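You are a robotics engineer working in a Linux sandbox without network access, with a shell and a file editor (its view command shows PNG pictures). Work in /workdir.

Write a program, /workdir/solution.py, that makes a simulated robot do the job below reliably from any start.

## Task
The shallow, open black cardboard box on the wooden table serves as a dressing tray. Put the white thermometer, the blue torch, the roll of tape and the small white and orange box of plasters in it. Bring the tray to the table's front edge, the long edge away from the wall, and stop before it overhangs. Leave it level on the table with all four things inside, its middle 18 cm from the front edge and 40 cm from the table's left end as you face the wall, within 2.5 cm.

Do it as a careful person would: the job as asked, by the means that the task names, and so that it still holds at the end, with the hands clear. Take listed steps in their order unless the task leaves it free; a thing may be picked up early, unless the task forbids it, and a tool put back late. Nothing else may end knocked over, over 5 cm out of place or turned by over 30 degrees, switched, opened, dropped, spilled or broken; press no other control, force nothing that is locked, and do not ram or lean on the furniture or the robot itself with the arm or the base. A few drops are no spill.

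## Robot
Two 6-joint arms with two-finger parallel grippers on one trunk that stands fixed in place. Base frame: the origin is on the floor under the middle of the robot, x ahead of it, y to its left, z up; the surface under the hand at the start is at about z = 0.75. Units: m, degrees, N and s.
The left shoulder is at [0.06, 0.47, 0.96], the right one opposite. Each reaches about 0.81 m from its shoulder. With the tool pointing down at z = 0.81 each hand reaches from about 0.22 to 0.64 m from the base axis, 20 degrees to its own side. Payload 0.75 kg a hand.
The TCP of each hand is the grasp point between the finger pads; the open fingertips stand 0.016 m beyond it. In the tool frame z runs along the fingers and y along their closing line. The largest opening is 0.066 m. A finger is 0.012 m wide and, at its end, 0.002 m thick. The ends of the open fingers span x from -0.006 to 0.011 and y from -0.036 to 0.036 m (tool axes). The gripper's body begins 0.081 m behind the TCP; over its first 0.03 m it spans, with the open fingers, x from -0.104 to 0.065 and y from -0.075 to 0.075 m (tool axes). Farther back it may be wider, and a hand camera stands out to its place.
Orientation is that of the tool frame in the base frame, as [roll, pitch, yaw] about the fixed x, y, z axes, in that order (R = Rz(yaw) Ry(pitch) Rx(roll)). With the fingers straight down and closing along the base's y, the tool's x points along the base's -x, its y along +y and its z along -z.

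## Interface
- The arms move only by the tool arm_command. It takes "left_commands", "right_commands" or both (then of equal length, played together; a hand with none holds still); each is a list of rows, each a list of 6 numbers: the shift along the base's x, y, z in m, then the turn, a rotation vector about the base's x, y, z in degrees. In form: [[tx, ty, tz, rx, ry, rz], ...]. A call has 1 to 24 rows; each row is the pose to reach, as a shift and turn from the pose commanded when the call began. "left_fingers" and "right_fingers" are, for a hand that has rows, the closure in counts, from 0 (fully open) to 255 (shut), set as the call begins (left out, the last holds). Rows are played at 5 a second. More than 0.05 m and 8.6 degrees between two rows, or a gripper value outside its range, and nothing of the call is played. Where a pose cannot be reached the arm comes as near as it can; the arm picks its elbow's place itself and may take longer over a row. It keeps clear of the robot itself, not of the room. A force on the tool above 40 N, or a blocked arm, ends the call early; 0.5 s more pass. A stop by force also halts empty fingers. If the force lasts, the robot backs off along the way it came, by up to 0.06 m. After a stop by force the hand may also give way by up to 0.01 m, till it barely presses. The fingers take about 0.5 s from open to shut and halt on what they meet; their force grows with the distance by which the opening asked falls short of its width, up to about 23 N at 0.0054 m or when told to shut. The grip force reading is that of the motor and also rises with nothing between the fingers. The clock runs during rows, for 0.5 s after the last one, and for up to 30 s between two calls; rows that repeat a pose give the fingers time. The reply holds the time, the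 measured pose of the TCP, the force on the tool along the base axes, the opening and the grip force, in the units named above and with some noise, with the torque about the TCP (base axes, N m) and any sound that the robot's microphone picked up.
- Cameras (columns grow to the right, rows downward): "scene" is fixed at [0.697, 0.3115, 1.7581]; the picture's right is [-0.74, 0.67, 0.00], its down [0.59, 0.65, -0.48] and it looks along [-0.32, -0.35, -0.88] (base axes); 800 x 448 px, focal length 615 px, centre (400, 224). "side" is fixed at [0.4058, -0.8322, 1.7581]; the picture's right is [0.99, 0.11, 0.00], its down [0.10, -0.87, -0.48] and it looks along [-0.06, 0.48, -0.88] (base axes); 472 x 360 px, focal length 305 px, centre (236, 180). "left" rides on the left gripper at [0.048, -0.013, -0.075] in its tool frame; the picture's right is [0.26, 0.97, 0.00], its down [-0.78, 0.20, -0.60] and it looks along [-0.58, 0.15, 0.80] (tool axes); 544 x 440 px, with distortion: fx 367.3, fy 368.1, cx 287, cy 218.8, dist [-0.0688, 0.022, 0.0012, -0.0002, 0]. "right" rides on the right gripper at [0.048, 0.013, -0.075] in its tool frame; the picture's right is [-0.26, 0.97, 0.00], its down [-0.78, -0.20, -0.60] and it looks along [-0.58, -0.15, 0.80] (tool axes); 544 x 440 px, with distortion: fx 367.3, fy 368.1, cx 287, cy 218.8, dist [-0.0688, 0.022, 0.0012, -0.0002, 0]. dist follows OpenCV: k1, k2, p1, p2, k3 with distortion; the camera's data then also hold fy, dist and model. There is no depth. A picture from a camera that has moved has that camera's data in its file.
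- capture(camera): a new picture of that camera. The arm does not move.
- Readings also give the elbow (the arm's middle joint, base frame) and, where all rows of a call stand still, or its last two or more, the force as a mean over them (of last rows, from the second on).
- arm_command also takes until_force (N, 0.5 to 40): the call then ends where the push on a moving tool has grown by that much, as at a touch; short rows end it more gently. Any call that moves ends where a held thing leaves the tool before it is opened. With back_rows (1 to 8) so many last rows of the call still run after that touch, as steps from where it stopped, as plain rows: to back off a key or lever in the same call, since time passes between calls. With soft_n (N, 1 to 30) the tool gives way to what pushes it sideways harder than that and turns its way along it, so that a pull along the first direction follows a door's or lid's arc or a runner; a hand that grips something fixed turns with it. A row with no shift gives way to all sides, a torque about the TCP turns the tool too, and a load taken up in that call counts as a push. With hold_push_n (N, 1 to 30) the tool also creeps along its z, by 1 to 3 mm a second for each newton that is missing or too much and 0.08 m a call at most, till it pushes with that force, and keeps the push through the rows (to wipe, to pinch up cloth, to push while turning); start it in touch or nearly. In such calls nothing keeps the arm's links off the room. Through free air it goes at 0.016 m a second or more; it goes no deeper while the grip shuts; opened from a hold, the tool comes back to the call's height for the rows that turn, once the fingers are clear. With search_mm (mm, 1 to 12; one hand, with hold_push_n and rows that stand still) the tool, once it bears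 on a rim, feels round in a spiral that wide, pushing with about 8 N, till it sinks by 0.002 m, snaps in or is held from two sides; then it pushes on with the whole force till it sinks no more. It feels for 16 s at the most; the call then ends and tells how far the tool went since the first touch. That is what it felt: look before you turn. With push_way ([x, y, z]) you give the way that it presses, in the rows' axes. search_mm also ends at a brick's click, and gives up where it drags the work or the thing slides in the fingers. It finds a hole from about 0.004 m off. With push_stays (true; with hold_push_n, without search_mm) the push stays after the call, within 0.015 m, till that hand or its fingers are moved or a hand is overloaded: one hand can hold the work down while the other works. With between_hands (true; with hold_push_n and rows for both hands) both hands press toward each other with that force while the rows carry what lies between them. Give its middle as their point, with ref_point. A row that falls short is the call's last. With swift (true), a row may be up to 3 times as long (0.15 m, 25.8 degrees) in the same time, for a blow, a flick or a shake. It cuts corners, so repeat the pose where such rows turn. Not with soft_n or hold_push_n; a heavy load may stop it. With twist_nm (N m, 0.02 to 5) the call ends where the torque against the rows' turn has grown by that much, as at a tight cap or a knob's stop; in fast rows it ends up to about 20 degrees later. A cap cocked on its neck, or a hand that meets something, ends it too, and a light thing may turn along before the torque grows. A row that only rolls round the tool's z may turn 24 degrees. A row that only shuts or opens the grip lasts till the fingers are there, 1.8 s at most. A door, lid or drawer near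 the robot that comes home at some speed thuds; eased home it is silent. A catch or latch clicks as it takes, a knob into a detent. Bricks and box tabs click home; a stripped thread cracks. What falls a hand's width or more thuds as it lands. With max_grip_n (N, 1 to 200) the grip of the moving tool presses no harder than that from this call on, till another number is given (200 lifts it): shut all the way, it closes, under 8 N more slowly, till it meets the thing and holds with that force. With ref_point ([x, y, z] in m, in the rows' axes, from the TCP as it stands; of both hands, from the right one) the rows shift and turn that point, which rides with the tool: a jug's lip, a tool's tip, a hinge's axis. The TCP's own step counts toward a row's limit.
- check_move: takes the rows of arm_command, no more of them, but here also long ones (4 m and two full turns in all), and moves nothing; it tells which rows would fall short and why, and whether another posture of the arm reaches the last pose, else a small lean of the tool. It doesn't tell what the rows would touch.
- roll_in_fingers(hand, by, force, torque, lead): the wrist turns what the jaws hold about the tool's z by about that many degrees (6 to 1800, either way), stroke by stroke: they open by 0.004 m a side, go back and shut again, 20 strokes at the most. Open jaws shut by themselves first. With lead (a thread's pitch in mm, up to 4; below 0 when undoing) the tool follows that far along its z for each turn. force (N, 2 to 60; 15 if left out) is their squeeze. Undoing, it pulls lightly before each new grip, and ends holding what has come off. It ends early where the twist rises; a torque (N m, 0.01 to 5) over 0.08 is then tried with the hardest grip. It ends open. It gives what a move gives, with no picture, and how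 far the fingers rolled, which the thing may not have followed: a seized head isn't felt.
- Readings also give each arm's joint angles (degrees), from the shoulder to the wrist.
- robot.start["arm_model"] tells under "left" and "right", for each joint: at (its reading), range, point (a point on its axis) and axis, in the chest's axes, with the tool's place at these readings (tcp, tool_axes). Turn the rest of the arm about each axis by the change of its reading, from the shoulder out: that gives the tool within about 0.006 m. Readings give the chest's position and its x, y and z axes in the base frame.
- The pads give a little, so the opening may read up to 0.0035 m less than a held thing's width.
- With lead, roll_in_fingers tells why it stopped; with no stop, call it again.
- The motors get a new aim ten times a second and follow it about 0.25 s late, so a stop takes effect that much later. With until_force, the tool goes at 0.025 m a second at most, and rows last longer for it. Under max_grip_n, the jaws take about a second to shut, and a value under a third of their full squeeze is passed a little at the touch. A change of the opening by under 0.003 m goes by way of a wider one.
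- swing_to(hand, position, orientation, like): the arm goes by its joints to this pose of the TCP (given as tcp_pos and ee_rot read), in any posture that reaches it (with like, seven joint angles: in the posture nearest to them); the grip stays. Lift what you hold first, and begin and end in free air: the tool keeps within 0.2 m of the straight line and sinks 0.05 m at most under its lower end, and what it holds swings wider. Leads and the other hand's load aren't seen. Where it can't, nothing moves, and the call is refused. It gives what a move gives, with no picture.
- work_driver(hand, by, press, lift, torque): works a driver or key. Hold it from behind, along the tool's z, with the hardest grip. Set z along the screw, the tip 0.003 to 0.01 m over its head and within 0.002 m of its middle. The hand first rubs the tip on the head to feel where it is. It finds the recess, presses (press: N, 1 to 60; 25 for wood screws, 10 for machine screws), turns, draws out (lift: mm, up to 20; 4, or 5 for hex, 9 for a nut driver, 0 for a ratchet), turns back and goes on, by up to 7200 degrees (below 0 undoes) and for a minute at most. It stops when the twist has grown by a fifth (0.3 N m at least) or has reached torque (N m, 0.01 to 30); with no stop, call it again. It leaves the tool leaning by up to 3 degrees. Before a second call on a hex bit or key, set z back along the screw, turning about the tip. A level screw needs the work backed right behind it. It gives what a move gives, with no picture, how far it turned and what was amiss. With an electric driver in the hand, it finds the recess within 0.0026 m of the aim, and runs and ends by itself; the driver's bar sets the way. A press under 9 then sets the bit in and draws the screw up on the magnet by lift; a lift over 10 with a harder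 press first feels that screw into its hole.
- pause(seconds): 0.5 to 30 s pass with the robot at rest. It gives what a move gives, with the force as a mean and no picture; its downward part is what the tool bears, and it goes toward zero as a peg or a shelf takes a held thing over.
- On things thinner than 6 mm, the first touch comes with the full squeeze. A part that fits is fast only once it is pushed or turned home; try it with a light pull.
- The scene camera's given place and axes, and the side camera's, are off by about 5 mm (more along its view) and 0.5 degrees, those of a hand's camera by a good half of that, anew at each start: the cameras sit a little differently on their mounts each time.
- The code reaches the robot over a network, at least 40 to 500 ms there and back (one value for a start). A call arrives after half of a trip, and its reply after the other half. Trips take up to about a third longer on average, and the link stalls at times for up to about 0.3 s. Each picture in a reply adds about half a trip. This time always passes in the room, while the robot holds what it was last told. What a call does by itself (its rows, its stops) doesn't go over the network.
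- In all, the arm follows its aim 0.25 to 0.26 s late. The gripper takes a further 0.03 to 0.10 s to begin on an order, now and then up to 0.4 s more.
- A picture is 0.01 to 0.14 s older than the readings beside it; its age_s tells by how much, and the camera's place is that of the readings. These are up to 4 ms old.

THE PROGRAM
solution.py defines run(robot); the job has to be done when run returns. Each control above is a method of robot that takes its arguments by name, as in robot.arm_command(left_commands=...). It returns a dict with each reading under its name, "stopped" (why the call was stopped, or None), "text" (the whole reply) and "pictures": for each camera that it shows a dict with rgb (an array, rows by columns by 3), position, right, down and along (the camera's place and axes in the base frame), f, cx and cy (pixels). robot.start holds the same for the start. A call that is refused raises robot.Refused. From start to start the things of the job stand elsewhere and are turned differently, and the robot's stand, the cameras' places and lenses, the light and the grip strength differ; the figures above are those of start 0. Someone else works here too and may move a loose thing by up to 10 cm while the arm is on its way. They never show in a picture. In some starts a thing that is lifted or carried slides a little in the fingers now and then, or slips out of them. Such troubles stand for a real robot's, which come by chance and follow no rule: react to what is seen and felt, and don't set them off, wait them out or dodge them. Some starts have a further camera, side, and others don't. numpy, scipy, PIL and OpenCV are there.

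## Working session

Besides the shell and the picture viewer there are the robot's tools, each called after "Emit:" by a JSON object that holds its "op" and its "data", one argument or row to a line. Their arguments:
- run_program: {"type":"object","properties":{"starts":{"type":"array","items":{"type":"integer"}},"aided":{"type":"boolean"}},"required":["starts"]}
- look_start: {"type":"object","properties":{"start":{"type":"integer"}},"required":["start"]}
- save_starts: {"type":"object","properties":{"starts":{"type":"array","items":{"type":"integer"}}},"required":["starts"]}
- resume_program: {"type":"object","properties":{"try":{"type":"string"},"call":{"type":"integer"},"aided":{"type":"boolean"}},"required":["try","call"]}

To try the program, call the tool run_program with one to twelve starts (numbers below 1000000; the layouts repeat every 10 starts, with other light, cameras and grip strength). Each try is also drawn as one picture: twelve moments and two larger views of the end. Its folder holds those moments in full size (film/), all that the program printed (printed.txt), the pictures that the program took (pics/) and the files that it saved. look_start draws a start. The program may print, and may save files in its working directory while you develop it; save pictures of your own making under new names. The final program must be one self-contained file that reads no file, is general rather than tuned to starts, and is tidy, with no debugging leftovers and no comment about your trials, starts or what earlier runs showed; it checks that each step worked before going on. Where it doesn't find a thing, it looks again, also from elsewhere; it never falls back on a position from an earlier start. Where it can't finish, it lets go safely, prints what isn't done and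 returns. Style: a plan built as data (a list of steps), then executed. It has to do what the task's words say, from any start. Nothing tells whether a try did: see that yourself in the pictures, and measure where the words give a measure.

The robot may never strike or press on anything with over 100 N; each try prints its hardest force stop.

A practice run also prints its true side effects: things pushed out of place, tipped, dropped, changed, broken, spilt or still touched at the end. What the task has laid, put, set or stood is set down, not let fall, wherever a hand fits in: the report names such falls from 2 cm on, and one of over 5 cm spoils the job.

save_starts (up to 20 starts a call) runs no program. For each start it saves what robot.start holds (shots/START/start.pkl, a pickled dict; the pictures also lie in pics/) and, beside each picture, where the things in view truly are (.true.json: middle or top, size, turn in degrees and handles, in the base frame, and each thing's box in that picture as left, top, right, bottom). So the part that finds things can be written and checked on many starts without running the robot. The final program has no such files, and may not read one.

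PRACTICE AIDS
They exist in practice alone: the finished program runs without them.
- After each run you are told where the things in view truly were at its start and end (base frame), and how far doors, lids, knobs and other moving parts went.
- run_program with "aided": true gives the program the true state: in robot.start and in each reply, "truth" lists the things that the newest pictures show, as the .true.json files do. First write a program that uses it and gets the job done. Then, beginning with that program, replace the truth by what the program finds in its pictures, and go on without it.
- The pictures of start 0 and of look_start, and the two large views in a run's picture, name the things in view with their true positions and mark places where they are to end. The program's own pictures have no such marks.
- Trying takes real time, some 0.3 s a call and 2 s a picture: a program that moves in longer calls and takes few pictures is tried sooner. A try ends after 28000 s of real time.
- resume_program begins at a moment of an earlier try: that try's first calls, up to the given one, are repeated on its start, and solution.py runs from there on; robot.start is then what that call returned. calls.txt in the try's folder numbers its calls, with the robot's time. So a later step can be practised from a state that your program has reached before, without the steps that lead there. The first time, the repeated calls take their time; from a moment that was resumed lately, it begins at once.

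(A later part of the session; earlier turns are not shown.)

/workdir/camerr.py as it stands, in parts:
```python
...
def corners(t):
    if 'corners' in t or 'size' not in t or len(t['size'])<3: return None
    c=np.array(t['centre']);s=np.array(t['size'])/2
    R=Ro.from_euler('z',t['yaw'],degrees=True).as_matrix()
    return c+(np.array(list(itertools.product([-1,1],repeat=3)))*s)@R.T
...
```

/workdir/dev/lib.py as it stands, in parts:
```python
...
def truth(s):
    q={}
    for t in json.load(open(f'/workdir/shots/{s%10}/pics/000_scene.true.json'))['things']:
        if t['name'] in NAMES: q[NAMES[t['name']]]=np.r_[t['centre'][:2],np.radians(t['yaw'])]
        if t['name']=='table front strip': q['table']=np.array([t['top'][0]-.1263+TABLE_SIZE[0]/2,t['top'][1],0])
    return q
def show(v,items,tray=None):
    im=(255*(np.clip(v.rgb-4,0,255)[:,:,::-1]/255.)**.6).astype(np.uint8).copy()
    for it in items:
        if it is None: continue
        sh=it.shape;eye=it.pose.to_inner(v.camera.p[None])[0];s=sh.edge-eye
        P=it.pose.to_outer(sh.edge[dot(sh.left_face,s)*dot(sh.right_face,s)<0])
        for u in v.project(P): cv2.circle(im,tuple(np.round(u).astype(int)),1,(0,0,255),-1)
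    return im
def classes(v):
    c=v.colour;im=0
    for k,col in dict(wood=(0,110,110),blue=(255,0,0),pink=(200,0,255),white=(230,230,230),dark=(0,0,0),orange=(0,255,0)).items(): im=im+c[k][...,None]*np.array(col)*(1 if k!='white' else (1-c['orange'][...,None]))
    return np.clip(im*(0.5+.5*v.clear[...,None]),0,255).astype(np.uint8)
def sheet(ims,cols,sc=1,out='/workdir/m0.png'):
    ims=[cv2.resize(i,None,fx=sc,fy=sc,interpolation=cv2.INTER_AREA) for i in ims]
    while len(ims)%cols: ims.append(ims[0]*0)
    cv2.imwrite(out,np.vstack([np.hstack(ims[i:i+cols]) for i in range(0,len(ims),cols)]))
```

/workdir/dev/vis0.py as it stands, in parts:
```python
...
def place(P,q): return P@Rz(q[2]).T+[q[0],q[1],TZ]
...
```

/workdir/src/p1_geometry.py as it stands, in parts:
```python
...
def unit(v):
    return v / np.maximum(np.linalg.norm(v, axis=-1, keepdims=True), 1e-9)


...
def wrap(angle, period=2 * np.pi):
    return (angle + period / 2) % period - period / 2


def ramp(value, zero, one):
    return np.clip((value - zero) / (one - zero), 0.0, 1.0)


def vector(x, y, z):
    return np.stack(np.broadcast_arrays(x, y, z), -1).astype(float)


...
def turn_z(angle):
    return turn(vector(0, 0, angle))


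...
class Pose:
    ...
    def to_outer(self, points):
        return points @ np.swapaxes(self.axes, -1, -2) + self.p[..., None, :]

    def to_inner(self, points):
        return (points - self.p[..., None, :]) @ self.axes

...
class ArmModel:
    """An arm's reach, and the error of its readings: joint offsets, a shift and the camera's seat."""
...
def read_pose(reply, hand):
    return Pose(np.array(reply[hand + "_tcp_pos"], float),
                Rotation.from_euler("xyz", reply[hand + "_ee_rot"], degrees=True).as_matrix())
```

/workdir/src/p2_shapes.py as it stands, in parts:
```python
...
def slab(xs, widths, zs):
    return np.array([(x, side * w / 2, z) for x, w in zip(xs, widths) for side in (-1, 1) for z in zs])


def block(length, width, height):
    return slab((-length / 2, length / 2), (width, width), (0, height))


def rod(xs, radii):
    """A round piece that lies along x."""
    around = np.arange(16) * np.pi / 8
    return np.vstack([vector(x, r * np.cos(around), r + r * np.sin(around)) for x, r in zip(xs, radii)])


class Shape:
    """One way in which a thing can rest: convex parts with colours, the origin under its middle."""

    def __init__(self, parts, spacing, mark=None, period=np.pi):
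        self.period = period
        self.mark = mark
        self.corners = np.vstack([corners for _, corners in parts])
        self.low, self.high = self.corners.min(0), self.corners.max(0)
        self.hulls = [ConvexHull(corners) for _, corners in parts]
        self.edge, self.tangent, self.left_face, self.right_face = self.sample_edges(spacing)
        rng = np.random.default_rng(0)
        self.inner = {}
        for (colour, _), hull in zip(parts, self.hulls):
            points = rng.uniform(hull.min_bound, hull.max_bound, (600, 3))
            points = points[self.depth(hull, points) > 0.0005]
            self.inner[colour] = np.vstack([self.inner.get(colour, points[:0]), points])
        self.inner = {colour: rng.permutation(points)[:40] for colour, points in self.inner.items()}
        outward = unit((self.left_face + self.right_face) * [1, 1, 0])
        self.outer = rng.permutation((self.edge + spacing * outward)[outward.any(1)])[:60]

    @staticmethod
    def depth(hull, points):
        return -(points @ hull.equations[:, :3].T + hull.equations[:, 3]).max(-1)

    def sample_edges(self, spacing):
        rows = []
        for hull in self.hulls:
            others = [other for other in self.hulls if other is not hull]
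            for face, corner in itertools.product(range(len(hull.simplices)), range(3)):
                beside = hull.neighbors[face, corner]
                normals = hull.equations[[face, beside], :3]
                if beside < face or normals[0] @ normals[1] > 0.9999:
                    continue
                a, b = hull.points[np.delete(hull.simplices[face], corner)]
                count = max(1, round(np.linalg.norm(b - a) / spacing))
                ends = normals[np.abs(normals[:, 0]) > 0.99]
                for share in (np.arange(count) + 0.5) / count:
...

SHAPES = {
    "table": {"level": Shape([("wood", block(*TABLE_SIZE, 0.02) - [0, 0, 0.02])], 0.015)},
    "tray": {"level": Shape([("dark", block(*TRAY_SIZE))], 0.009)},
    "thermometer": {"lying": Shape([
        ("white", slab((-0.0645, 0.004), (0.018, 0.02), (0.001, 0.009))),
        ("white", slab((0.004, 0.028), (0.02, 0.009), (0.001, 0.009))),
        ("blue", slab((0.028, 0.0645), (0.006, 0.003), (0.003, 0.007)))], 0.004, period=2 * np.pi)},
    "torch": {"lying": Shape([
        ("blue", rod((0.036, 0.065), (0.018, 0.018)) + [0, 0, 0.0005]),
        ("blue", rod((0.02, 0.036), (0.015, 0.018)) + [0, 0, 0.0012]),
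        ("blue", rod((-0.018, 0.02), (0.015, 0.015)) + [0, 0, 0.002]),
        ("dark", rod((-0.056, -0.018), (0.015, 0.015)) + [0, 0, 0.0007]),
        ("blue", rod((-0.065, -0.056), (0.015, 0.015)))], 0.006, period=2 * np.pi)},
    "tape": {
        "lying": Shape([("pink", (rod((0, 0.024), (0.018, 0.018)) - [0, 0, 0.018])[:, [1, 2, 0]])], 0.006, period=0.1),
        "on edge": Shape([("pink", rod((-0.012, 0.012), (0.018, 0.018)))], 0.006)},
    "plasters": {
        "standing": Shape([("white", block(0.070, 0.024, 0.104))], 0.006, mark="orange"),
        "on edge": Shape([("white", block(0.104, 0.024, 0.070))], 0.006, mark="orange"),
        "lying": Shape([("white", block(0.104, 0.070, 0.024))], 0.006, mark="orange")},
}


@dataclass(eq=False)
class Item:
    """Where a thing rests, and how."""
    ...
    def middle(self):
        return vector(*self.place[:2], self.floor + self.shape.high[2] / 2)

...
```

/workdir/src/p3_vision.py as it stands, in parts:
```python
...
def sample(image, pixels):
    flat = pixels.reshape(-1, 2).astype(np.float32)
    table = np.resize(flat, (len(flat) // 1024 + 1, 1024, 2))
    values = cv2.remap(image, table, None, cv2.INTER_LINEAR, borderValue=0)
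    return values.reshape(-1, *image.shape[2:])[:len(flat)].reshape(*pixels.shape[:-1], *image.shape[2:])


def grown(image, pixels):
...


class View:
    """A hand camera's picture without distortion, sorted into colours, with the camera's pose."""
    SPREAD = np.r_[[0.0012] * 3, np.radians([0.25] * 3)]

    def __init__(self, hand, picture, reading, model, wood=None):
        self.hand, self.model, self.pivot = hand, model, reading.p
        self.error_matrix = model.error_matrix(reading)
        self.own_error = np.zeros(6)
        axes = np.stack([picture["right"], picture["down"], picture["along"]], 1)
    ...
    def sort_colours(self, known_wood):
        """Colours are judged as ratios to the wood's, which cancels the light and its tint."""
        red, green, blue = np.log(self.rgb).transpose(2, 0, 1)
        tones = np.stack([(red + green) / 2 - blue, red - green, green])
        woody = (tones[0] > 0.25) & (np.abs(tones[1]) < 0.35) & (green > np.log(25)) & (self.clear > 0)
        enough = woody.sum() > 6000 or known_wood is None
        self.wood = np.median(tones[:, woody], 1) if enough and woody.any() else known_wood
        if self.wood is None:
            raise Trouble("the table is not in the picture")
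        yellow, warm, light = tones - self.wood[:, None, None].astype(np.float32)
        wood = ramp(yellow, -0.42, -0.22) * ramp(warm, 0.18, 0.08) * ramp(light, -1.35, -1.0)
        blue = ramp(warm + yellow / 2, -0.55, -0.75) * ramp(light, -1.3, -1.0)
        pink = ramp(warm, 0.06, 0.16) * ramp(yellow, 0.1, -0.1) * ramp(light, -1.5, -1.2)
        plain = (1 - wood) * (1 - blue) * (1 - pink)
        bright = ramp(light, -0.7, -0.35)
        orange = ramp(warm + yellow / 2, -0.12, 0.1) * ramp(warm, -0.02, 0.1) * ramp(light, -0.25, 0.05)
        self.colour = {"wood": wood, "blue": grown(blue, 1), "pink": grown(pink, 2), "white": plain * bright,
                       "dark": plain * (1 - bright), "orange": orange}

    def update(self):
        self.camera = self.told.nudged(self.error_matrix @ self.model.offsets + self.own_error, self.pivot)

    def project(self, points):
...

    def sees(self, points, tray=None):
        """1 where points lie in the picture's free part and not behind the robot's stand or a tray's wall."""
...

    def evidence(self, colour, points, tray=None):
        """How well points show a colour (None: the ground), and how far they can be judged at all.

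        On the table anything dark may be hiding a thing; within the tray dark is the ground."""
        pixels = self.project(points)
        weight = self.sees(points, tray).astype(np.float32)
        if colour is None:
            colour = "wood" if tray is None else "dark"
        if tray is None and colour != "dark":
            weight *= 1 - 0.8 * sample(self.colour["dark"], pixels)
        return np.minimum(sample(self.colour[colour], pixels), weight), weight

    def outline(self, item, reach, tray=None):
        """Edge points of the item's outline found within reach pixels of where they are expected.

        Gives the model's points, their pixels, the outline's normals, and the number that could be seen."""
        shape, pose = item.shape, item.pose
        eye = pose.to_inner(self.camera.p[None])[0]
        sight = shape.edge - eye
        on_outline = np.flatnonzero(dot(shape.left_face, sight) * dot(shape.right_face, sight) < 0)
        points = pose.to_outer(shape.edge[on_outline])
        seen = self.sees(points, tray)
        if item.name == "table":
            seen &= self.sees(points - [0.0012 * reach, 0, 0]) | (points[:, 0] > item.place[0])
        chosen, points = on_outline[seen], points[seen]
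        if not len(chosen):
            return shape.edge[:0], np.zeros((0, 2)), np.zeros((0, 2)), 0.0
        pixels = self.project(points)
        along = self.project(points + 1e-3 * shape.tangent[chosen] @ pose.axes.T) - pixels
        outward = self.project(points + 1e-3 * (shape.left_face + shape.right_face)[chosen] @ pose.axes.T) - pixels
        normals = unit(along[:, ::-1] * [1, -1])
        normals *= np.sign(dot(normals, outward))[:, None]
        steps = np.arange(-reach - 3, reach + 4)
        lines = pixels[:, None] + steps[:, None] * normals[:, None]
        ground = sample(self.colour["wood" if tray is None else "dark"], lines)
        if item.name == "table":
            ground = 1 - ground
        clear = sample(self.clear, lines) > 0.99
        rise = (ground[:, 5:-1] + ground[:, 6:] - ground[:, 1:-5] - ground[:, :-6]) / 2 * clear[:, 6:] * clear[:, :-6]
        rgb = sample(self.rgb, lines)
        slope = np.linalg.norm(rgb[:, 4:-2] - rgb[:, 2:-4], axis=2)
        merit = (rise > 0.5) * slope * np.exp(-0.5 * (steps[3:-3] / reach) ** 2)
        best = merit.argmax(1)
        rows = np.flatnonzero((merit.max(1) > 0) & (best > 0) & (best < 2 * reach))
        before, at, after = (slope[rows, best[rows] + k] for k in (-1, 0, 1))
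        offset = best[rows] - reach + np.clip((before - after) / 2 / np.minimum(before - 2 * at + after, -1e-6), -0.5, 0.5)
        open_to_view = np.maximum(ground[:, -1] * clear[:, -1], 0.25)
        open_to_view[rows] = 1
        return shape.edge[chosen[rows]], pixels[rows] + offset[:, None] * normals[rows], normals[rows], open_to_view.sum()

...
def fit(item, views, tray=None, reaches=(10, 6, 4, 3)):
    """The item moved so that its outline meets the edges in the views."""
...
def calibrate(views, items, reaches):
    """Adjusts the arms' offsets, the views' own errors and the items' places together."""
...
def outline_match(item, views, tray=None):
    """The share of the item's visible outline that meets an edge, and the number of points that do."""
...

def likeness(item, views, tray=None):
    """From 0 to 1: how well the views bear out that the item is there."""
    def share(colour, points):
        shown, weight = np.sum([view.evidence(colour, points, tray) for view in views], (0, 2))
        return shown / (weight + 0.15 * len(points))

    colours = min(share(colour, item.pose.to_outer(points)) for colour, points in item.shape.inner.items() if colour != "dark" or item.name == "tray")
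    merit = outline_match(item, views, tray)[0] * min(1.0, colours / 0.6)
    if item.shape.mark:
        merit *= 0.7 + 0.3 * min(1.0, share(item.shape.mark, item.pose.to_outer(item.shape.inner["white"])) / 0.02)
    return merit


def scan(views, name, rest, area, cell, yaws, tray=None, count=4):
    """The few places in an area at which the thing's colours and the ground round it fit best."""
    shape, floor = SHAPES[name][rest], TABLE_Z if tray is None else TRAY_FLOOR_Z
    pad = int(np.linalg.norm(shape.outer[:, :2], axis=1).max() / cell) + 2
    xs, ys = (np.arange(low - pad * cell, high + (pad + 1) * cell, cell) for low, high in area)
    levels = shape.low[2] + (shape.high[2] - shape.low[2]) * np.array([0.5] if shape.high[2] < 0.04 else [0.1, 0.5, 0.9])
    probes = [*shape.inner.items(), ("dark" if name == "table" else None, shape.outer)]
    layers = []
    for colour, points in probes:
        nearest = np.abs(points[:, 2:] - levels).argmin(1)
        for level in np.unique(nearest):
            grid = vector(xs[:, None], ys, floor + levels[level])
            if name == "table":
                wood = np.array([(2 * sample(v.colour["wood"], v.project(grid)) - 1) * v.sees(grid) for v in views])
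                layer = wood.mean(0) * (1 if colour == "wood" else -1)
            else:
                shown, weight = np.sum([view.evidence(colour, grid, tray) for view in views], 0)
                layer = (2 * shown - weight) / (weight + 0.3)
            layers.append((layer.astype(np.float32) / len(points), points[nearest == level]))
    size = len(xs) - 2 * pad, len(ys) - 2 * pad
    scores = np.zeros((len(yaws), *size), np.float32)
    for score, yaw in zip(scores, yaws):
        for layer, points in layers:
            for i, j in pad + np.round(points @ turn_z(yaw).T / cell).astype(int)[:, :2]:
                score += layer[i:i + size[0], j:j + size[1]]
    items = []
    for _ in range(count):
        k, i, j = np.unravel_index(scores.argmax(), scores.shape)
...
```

View /workdir/m0.png

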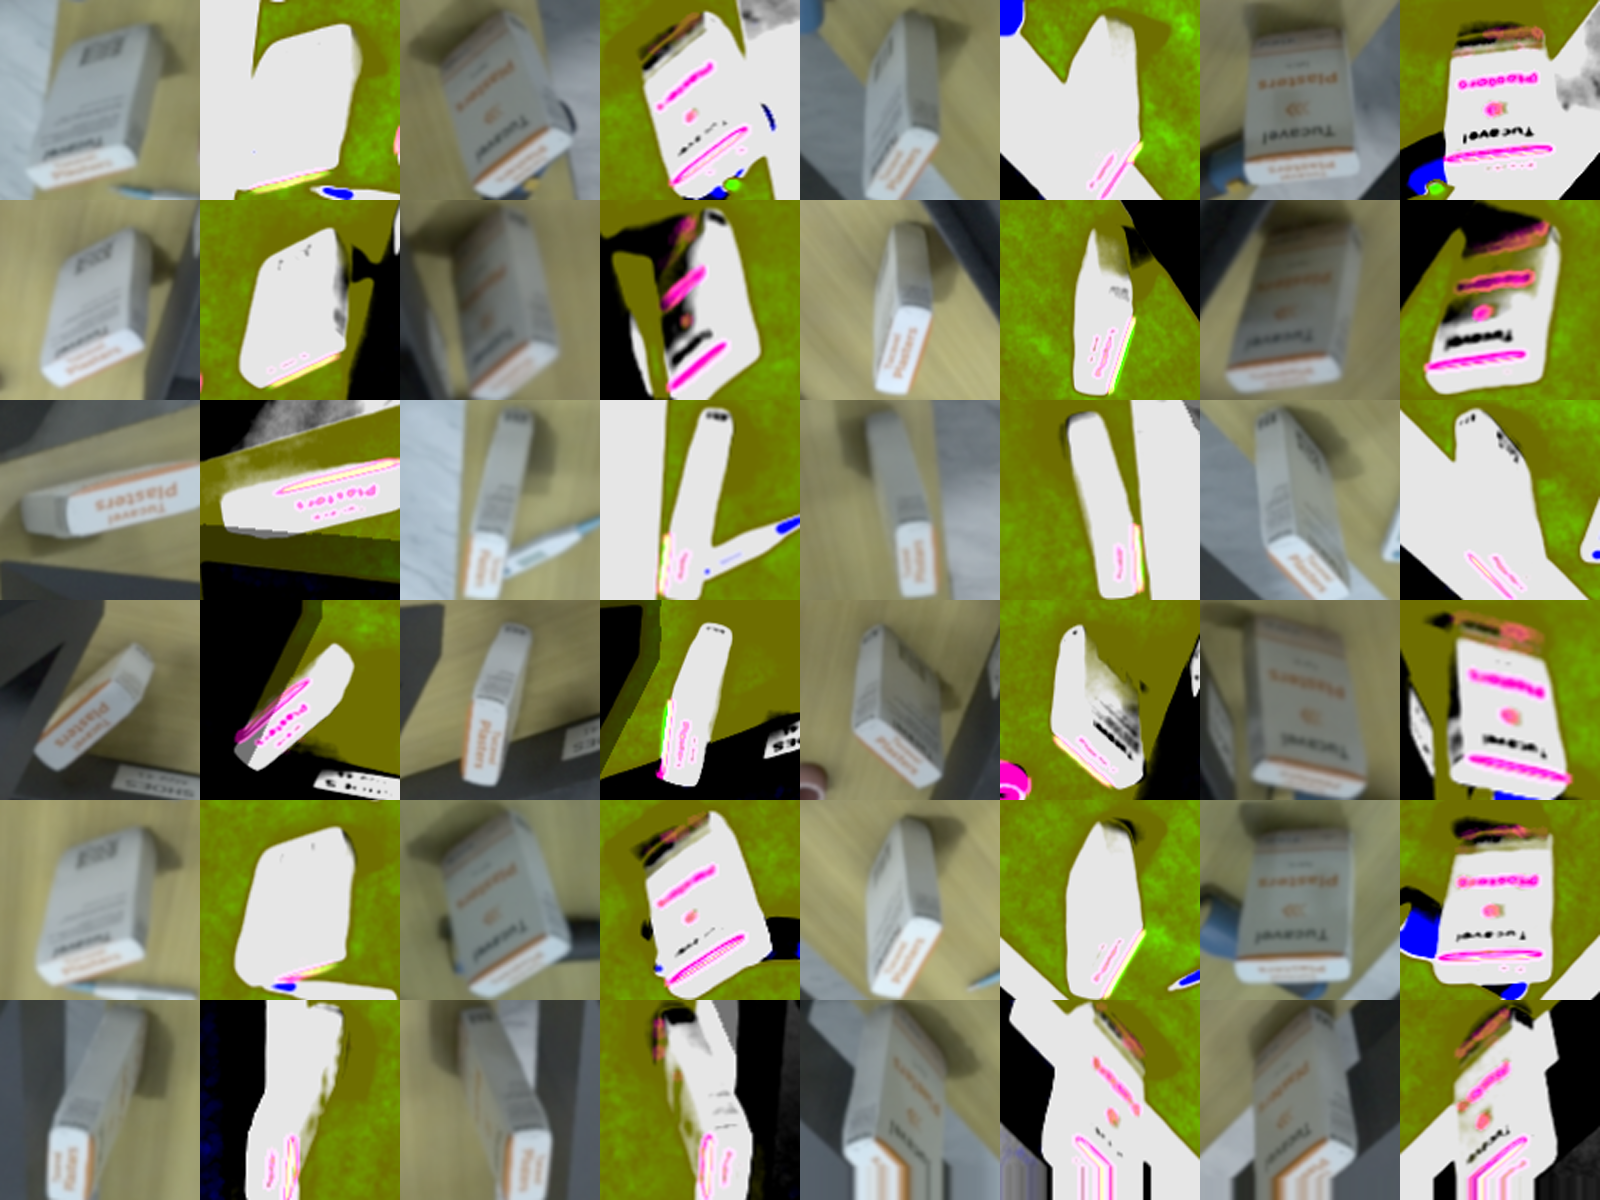

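```bash
cd /workdir; python3 - <<'E'
import re
p=open('src/p2_shapes.py').read()
a=p.index('class Shape:');b=p.index('    @staticmethod')
p=p[:a]+'''class Shape:
    """One way in which a thing can rest: convex parts with colours, the origin under its middle.

    Each probe is a colour, points of the thing, and the share of them that should show that colour.
    A carton is known by its bright top and its print, since its sides lie in the shade."""

    def __init__(self, parts, spacing, period=np.pi, carton=None):
        self.period = period
        self.corners = np.vstack([corners for _, corners, _ in parts])
        self.low, self.high = self.corners.min(0), self.corners.max(0)
        self.hulls = [ConvexHull(corners) for _, corners, _ in parts]
        self.edge, self.tangent, left, right = self.sample_edges(spacing)
        self.faces = np.array([left, right])
        self.bright_edge = (self.faces[..., 2].max(0) > 0.99) & bool(carton)
        self.outward = np.where(self.bright_edge[:, None], (left + right) * [1, 1, 0], left + right)
        rng = np.random.default_rng(0)
        inner = {}
        for (colour, _, share), hull in zip(parts, self.hulls):
            points = rng.uniform(hull.min_bound, hull.max_bound, (600, 3))
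            inner.setdefault((colour, share), []).extend(points[self.depth(hull, points) > 0.0005])
        self.probes = [(colour, rng.permutation(points)[:40], share) for (colour, share), points in inner.items() if share]
        if carton:
            top = self.probes[0][1] * [1, 1, 0] + self.high * UP
            self.probes += [("white", top, 0.7), ("pink", top, 0.12)][:1 + (carton == "print up")]
        sideways = unit(self.outward * [1, 1, 0])
        outer = rng.permutation((self.edge + spacing * sideways)[sideways.any(1)])[:60]
        self.probes.append(("ground", outer, np.interp(self.high[2], (0.01, 0.1), (0.9, 0.6))))

'''+p[b:]
a=p.index('SHAPES = {');b=p.index('@dataclass(eq=False)')
p=p[:a]+'''SHAPES = {
    "table": {"level": Shape([("ground", block(*TABLE_SIZE, 0.02) - [0, 0, 0.02], 0.5)], 0.015)},
    "tray": {"level": Shape([("dark", block(*TRAY_SIZE), 0.8)], 0.009)},
    "thermometer": {"lying": Shape([
        ("white", slab((-0.0645, 0.004), (0.018, 0.02), (0.001, 0.009)), 0.8),
        ("white", slab((0.004, 0.028), (0.02, 0.009), (0.001, 0.009)), 0.8),
        ("blue", slab((0.028, 0.0645), (0.006, 0.003), (0.003, 0.007)), 0.3)], 0.004, 2 * np.pi)},
    "torch": {"lying": Shape([
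        ("blue", rod((0.036, 0.065), (0.018, 0.018)) + [0, 0, 0.0005], 0.7),
        ("blue", rod((0.02, 0.036), (0.015, 0.018)) + [0, 0, 0.0012], 0.7),
        ("blue", rod((-0.018, 0.02), (0.015, 0.015)) + [0, 0, 0.002], 0.7),
        ("dark", rod((-0.056, -0.018), (0.015, 0.015)) + [0, 0, 0.0007], 0.5),
        ("blue", rod((-0.065, -0.056), (0.015, 0.015)), 0.7)], 0.006, 2 * np.pi)},
    "tape": {
        "lying": Shape([("pink", (rod((0, 0.024), (0.018, 0.018)) - [0, 0, 0.018])[:, [1, 2, 0]], 0.6)], 0.006, 0.1),
        "on edge": Shape([("pink", rod((-0.012, 0.012), (0.018, 0.018)), 0.6)], 0.006)},
    "plasters": {
        "standing": Shape([("solid", block(0.070, 0.024, 0.104), 0.85)], 0.006, carton="print up"),
        "on edge": Shape([("solid", block(0.104, 0.024, 0.070), 0.85)], 0.006, carton="plain"),
        "lying": Shape([("solid", block(0.104, 0.070, 0.024), 0.85)], 0.006, carton="plain")},
}


'''+p[b:]
open('src/p2_shapes.py','w').write(p)

p=open('src/p3_vision.py').read()
a=p.index('        blue = ramp(warm');b=p.index('    def update(self):')
p=p[:a]+'''        cool = ramp(warm + yellow / 2, -0.55, -0.75) * ramp(light, -1.3, -1.0)
        pink = ramp(warm, 0.06, 0.16) * ramp(yellow, 0.1, -0.1) * ramp(light, -1.5, -1.2)
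        plain = (1 - wood) * (1 - cool) * (1 - pink)
        bright = ramp(light, -0.7, -0.35)
        self.colour = {"wood": wood, "blue": grown(cool * ramp(yellow, -0.3, -0.5), 1), "pink": grown(pink, 2),
                       "white": plain * bright, "dark": plain * (1 - bright)}

'''+p[b:]
a=p.index('    def evidence(');b=p.index('        points = pose.to_outer(shape.edge[on_outline])')
p=p[:a]+'''    def ground(self, tray):
        return self.colour["wood" if tray is None else "dark"]

    def evidence(self, colour, points, tray=None):
        """How well points show a colour, and how far they can be judged at all.

        On the table anything dark may be hiding a thing; within the tray dark is the ground."""
        pixels = self.project(points)
        weight = self.sees(points, tray).astype(np.float32)
        if tray is None and colour != "dark":
            weight *= 1 - 0.8 * sample(self.colour["dark"], pixels)
        shown = sample(self.colour.get(colour, self.ground(tray)), pixels)
        return np.minimum(1 - shown if colour == "solid" else shown, weight), weight

    def outline(self, item, reach, tray=None):
        """Edge points of the item's outline found within reach pixels of where they are expected.

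        Gives the model's points, their pixels, the outline's normals, and the number that could be seen."""
        shape, pose = item.shape, item.pose
        sight = shape.edge - pose.to_inner(self.camera.p[None])
        on_outline = np.flatnonzero((dot(shape.faces, sight).prod(0) < 0) | shape.bright_edge)
'''+p[b:]
p=p.replace("(shape.left_face + shape.right_face)[chosen]","shape.outward[chosen]")
a=p.index('        ground = sample(self.colour["wood" if');b=p.index('        slope = np.linalg.norm(rgb')
p=p[:a]+'''        ground, rgb = sample(self.ground(tray), lines), sample(self.rgb, lines)
        clear = sample(self.clear, lines) > 0.99
        rise = step_up(1 - ground if item.name == "table" else ground)
        darkening = -step_up(np.log(rgb[..., 0] + 1)) / 0.3 * shape.bright_edge[chosen, None]
        rise = np.maximum(rise, darkening) * clear[:, 6:] * clear[:, :-6]
'''+p[b:]
p=p.replace('''class View:''','''def step_up(lines):
    return (lines[:, 5:-1] + lines[:, 6:] - lines[:, 1:-5] - lines[:, :-6]) / 2


class View:''')
p=p.replace("open_to_view = np.maximum(ground[:, -1] * clear[:, -1], 0.25)","open_to_view = np.maximum(ground[:, -1] * clear[:, -1], np.where(shape.bright_edge[chosen], 1, 0.25))")
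a=p.index('def likeness(')
p=p[:a]+'''def likeness(item, views, tray=None):
    """From 0 to 1: how well the views bear out that the item is there."""
    merit = outline_match(item, views, tray)[0]
    for colour, points, share in item.shape.probes[:-1]:
        shown, weight = np.sum([view.evidence(colour, item.pose.to_outer(points), tray) for view in views], (0, 2))
        merit *= min(1.0, shown / (weight + 0.1 * len(points)) / (0.75 * share))
    return merit


def rough_table(views):
    """The place at which the table's rectangle covers the most wood."""
    cell, best = 0.01, (-np.inf, None)
    size = tuple(np.round(np.array(TABLE_SIZE) / cell).astype(int))
    grid = vector(np.arange(-0.1, 1.3, cell)[:, None], np.arange(-1.4, 1.4, cell), TABLE_Z)
    for yaw in np.radians(np.arange(-12, 13, 2)):
        points = grid @ turn_z(yaw).T
        wood, weight = np.sum([view.evidence("wood", points) for view in views], 0)
        score = cv2.blur((wood - 0.4 * weight) / (weight + 0.3), size[::-1], borderType=cv2.BORDER_CONSTANT)
        index = np.unravel_index(score.argmax(), score.shape)
        best = max(best, (score[index], (*points[index][:2], yaw)))
    return Item("table", "level", np.array(best[1]))


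def scan(views, name, rest, area, tray=None, count=4):
    """The few places in an area at which the thing's colours and the ground round it fit best."""
    shape, floor = SHAPES[name][rest], TABLE_Z if tray is None else TRAY_FLOOR_Z
    cell = 0.006 if name == "tray" else 0.003
    yaws = np.arange(0, shape.period - 0.01, np.pi / 24)
    pad = int(np.linalg.norm(shape.corners[:, :2], axis=1).max() / cell) + 4
    xs, ys = (np.arange(low - pad * cell, high + (pad + 1) * cell, cell) for low, high in area)
    size = len(xs) - 2 * pad, len(ys) - 2 * pad
    levels = shape.high[2] * np.array([0.5] if shape.high[2] < 0.04 else [0.05, 0.35, 0.65, 1.0])
    scores = np.ones((len(yaws), *size), np.float32)
    for colour, points, share in shape.probes:
        nearest = np.abs(points[:, 2:] - levels).argmin(1)
        layers = {}
        for level in np.unique(nearest):
            sums = np.sum([view.evidence(colour, vector(xs[:, None], ys, floor + levels[level]), tray) for view in views], 0)
            layers[level] = sums / (sums[1] + 0.5)
        for score, yaw in zip(scores, yaws):
            sums = np.zeros((2, *size), np.float32)
            for level, (i, j, _) in zip(nearest, pad + np.round(points @ turn_z(yaw).T / cell).astype(int)):
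                sums += layers[level][:, i:i + size[0], j:j + size[1]]
            ratio = sums[0] / (sums[1] + 0.05 * len(points)) / share
            score *= np.minimum(ratio ** 2, 0.9 + 0.1 * ratio) if share > 0.5 else np.minimum(0.1 + ratio, 1)
    items = []
    for _ in range(count):
        k, i, j = np.unravel_index(scores.argmax(), scores.shape)
        items.append(Item(name, rest, np.array([xs[pad + i], ys[pad + j], yaws[k]]), floor))
        near = np.hypot(xs[pad:-pad, None] - xs[pad + i], ys[pad:-pad] - ys[pad + j]) < 0.02
        scores[(np.abs(wrap(yaws - yaws[k], shape.period)) < 0.6)[:, None, None] & near] = -1
    return items


def search(views, name, area, tray=None):
    """The best match for a thing in an area, in any way of resting, with its likeness."""
    items = [fit(guess, views, tray) for rest in SHAPES[name] for guess in scan(views, name, rest, area, tray)]
    merits = [likeness(item, views, tray) for item in items]
    return items[int(np.argmax(merits))], max(merits)
'''
open('src/p3_vision.py','w').write(p)
E
cd dev; sed -i 's/P=it.pose.to_outer(sh.edge\[dot(sh.left_face,s)\*dot(sh.right_face,s)<0\])/P=it.pose.to_outer(sh.edge[(dot(sh.faces,s).prod(0)<0)|sh.bright_edge])/; s/,orange=(0,255,0)//; s/\*(1 if k!=.white. else (1-c\[.orange.\]\[...,None\]))//' lib.py
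cat > t1.py <<'E'
from lib import *
def load(s,keep=range(6)):
    l=pickle.load(open(glob.glob(f'../runs/*_start{s}/log.pkl')[0],'rb'))
    M={h:ArmModel(h,l[0][2]) for h in HANDS}
    return [View(c,r['pictures'][c],read_pose(last,c),M[c]) for i,(c,last,r) in enumerate(l) if i//2 in keep],M
if __name__=='__main__':
  for s in map(int,sys.argv[1:]):
    t0=time.time();V,M=load(s);T=truth(s)
    table=rough_table(V)
    tray=scan(V,'tray','level',((.25,.7),(-.4,.35)),count=1)[0]
    err=lambda it:np.r_[(it.place-T[it.name])[:2]*1e3,np.degrees(wrap(it.place[2]-T[it.name][2],it.shape.period))]
    print(s,'init',err(table),err(tray),end=' ')
    calibrate(V,[table,tray],(40,30,20,12,8,5,3))
    print('cal',err(table),err(tray),'match %.2f %.2f'%(outline_match(table,V)[0],likeness(tray,V)),'t %.1f'%(time.time()-t0))
    I=[]
    for n in('thermometer','torch','tape','plasters'):
        c=[fit(g,V) for rest in SHAPES[n] for g in scan(V,n,rest,((.17,.65),(-.55,.48)))]
        m=np.array([likeness(i,V) for i in c]);ok=np.array([np.abs(err(i)[:2]).max()<15 and abs(err(i)[2])<10 and i.rest==list(SHAPES[n])[0] for i in c])
        it=c[m.argmax()];I.append(it);j=(m*~ok).argmax();print('   ',n[:5],'%.2f@%d'%((m*ok).max(),(m*ok).argmax()),'vs %.2f'%m[j],c[j].rest,err(c[j]).round(),end='')
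    calibrate(V,[table,tray]+I,(5,3,3))
    print('\n   ',*[err(i) for i in [table,tray]+I],'t %.1f'%(time.time()-t0))
  sheet([show(v,[table,tray]+I) for v in V[0::2]+V[1::2]]+[classes(v) for v in V[0::2]+V[1::2]],6,.58)
E
(python3 t1.py 60 61 62 63 64 > /tmp/a.txt &  python3 t1.py 65 66 67 68 69 > /tmp/b.txt; wait); cat /tmp/a.txt /tmp/b.txt
```

```text
60 init [18.8 11.4  2. ] [-9. -3. 15.] cal [-1.5  6.9  0.3] [-0.2  2.7  0.3] match 0.92 0.93 t 1.2
    therm 0.81@0 vs 0.36 lying [ 262. -214.  166.]    torch 0.82@0 vs 0.20 lying [  20.   44. -179.]    tape 0.88@0 vs 0.49 on edge [-1. -4. 12.]    plast 0.83@3 vs 0.48 lying [ 326. -422.   27.]
    [-0.6  7.8  0.3] [0.2 3.4 0.4] [0.9 2.  0.8] [-1.4  2.2  0.7] [-0.1  2.2 -0.7] [-1.6  3.1  0.8] t 5.5
61 init [-41.5 -34.2   2. ] [-14. -11.   0.] cal [5.  7.4 0.8] [0.8 2.5 0.8] match 0.88 0.92 t 1.1
    therm 0.87@0 vs 0.23 lying [233.  42. 108.]    torch 0.83@2 vs 0.34 lying [ -9.   0. -13.]    tape 0.86@0 vs 0.55 on edge [ 2. -7. 85.]    plast 0.81@0 vs 0.35 on edge [ 228. -356.  -57.]
    [6.9 6.9 0.8] [1.3 2.9 0.8] [ 5.4 -2.6  0.8] [-3.1  4.1  0.2] [ 1.5 -2.3  1.9] [-0.6  1.4  1.8] t 5.6
62 init [-10.2  30.4   2. ] [-30. -10.  15.] cal [-0.9  3.7 -0.2] [ 2.6  0.2 -0.2] match 0.94 0.92 t 1.1
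    therm 0.81@0 vs 0.60 lying [ 342. -298.  -68.]    torch 0.76@1 vs 0.19 lying [  6.  -2. -23.]    tape 0.82@0 vs 0.57 on edge [-2. -5. 31.]    plast 0.86@1 vs 0.57 standing [  0. -19.   3.]
    [-0.8  4.  -0.2] [ 2.5  0.7 -0.1] [-0.3 -0.   0.2] [ 2.   1.8 -0.1] [ 1.9  1.1 -1.1] [ 0.4  1.5 -0.3] t 5.6
63 init [-39.9   4.9   4. ] [-16.   -1.    7.5] cal [-1.   9.2  0.5] [-1.   5.8  0.5] match 0.93 0.93 t 1.1
    therm 0.94@0 vs 0.00 lying [ -10.  -31. -176.]    torch 0.93@1 vs 0.07 lying [   3.  -45. -179.]    tape 0.73@1 vs 0.49 on edge [-3. -4. 33.]    plast 0.85@1 vs 0.53 standing [-3.  6. 22.]
    [-1.3  8.7  0.5] [-1.3  5.7  0.5] [0.3 2.9 0.7] [-4.4  5.2  0.2] [-1.5  4.1  2.3] [-3.6  4.8  0.5] t 5.5
64 init [  1.8 -80.    0. ] [-18. -22.  15.] cal [2.2 0.4 0.3] [ 3.  -3.   0.4] match 0.91 0.94 t 1.1
    therm 0.79@0 vs 0.34 lying [ 267. -201.   -8.]    torch 0.89@0 vs 0.06 lying [ 64.  32. 104.]    tape 0.86@0 vs 0.59 on edge [ 0. -5. 59.]    plast 0.84@2 vs 0.53 lying [ 330. -461.   46.]
    [ 2.5 -0.3  0.2] [ 3.2 -3.4  0.3] [ 3.6 -4.5 -0.5] [ 2.  -1.9 -0.1] [ 5.1 -6.4 -1.8] [ 2.  -4.7  1.1] t 5.4
65 init [10.5  9.4  2. ] [-11.  27. -15.] cal [-0.6  3.  -0.2] [ 2.4  0.4 -0.1] match 0.93 0.91 t 1.2
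    therm 0.79@0 vs 0.14 lying [ 297.  -43. -152.]    torch 0.51@1 vs 0.17 lying [ 75. -13. 112.]    tape 0.85@0 vs 0.55 on edge [ -0.  -5. -51.]    plast 0.86@0 vs 0.48 lying [-244.  133.    4.]
    [-0.7  3.5 -0.3] [ 2.8  0.8 -0.3] [-0.3 -0.8  0.2] [-4.1  0.2  0.2] [ 0.7 -0.7  1.6] [ 2.1 -0.1 -0.1] t 5.6
66 init [ 7.4 -0.7  2. ] [0. 5. 0.] cal [-1.1  3.3  0.2] [0.2 0.3 0.2] match 0.93 0.88 t 1.2
    therm 0.83@0 vs 0.42 lying [272.  70.  68.]    torch 0.85@3 vs 0.12 lying [  53.  -50. -170.]    tape 0.77@0 vs 0.50 on edge [ -1.  -9. -26.]    plast 0.77@0 vs 0.59 on edge [-209.  255.  -53.]
    [-1.   3.5  0.2] [-0.   0.8  0.2] [-0.5 -3.  -0.1] [-1.9  0.6  0.2] [-0.5 -1.6 -1.2] [-0.8  0.7  0.5] t 5.6
67 init [10.2 19.3  2. ] [-14.  32.   0.] cal [0.2 8.9 0.5] [0.6 5.8 0.5] match 0.93 0.90 t 1.1
    therm 0.66@0 vs 0.42 lying [ 269. -314.  164.]    torch 0.75@0 vs 0.12 lying [-82.   1.  47.]    tape 0.80@0 vs 0.53 on edge [-2.  3. 31.]    plast 0.83@1 vs 0.47 standing [ -2.   4. -23.]
    [0.6 9.4 0.3] [1.1 6.2 0.3] [1.5 3.5 0.4] [-0.   5.3  0.2] [ 2.1  2.8 -0.5] [-0.6  5.5  0.4] t 5.6
68 init [-88.2  20.    0. ] [5. 2. 0.] cal [ 2.2 10.9  0.5] [-1.2  7.4  0.5] match 0.89 0.92 t 1.1
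    therm 0.94@0 vs 0.19 lying [ 238.   68. -105.]    torch 0.62@1 vs 0.25 lying [ -50.   24. -153.]    tape 0.81@0 vs 0.59 on edge [-1.  7. 68.]    plast 0.95@0 vs 0.49 on edge [-0. 22.  0.]
    [ 1.1 11.7  0.4] [-0.7  8.1  0.4] [-0.2  2.3  0.8] [-5.6  7.9  0.6] [0.2 3.4 2.3] [-1.3  5.   0.8] t 5.6
69 init [-18.   11.3  -2. ] [ 7. -3.  0.] cal [-2.6  0.1  0.2] [-1.3 -2.5  0.3] match 0.89 0.95 t 1.1
    therm 0.87@1 vs 0.43 lying [ 379. -169.   96.]    torch 0.44@2 vs 0.44 lying [-11.  -8.   0.]    tape 0.77@0 vs 0.56 on edge [-2. -1. 68.]    plast 0.67@2 vs 0.64 on edge [ -29. -501.    2.]
    [-2.3  1.9  0.2] [-1.8 -1.2  0.3] [-2.3 -6.3  0.1] [-2.6  0.6  0.1] [-0.6 -3.1  1.4] [-4.6 -2.7 -0.5] t 5.3
```

```bash
cd /workdir/dev; cat > t2.py <<'E'
from t1 import *
def crops(V,it,k=4,tray=None,size=.085):
    c=[]
    for v in sorted(V,key=lambda v:-v.sees(it.pose.to_outer(it.shape.edge),tray).mean()/np.linalg.norm(it.middle-v.camera.p))[:k]:
        u=v.project(it.middle);d=np.linalg.norm(it.middle-v.camera.p);r=int(size*367/d)
        a=[cv2.resize(cv2.getRectSubPix(x,(2*r,2*r),tuple(map(float,np.clip(u,-500,1000)))),(200,200),interpolation=cv2.INTER_CUBIC) for x in (show(v,[it]),classes(v))]
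        c.append(np.hstack(a))
    return (c+[c[0]*0]*k)[:k]
def why(it,V,tray=None):
    o='%s %s like %.2f outline %.2f/%d'%(it.name,it.rest,likeness(it,V,tray),*outline_match(it,V,tray))
    for colour,points,share in it.shape.probes:
        a,b=np.sum([v.evidence(colour,it.pose.to_outer(points),tray) for v in V],(0,2));o+=' %s %.2f/%.1f'%(colour,a/(b+1e-6),b/len(points))
    return o
if __name__=='__main__':
  ims=[]
  for s,n,rest,d in [(69,'torch','lying',(0,0,0)),(65,'torch','lying',(0,0,0)),(69,'plasters','standing',(0,0,0)),(69,'plasters','on edge',(-29,-501,2)),(62,'thermometer','lying',(342,-298,-68)),(64,'plasters','lying',(330,-461,46))]:
    V,M=load(s);T=truth(s)
    I={n:Item(n,list(SHAPES[n])[0],T[n].copy()) for n in T}
    calibrate(V,[I['table'],I['tray']],(40,30,20,12,8,5,3))
    it=fit(Item(n,rest,T[n]+np.array(d)*[1e-3,1e-3,np.pi/180]),V)
    print(s,why(it,V),(it.place-T[n])*[1e3,1e3,57])
    ims+=crops(V,it)
  sheet(ims,4)
E
python3 t2.py
```

```text
69 torch lying like 0.66 outline 0.66/216 blue 0.92/5.6 dark 0.88/5.6 ground 0.47/4.5 [-3.5 -1.   0.1]
65 torch lying like 0.75 outline 0.75/268 blue 0.94/5.3 dark 0.89/4.7 ground 0.48/4.3 [2.  0.9 0.3]
69 plasters standing like 0.68 outline 0.68/186 solid 0.91/4.0 white 0.97/2.9 pink 0.17/2.9 ground 0.39/3.7 [-4.7 -4.3 -1.3]
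69 plasters on edge like 0.64 outline 0.64/17 solid 1.00/0.3 white 0.86/0.2 ground 0.40/0.3 [ -29.  -501.1    2.3]
62 thermometer lying like 0.60 outline 0.60/42 white 0.83/1.2 blue 0.96/1.3 ground 0.40/1.3 [ 342.5 -298.6  -67.6]
64 plasters lying like 0.52 outline 0.52/61 solid 0.98/1.1 white 0.89/0.9 ground 0.53/1.1 [ 329.9 -461.3   45.9]
```

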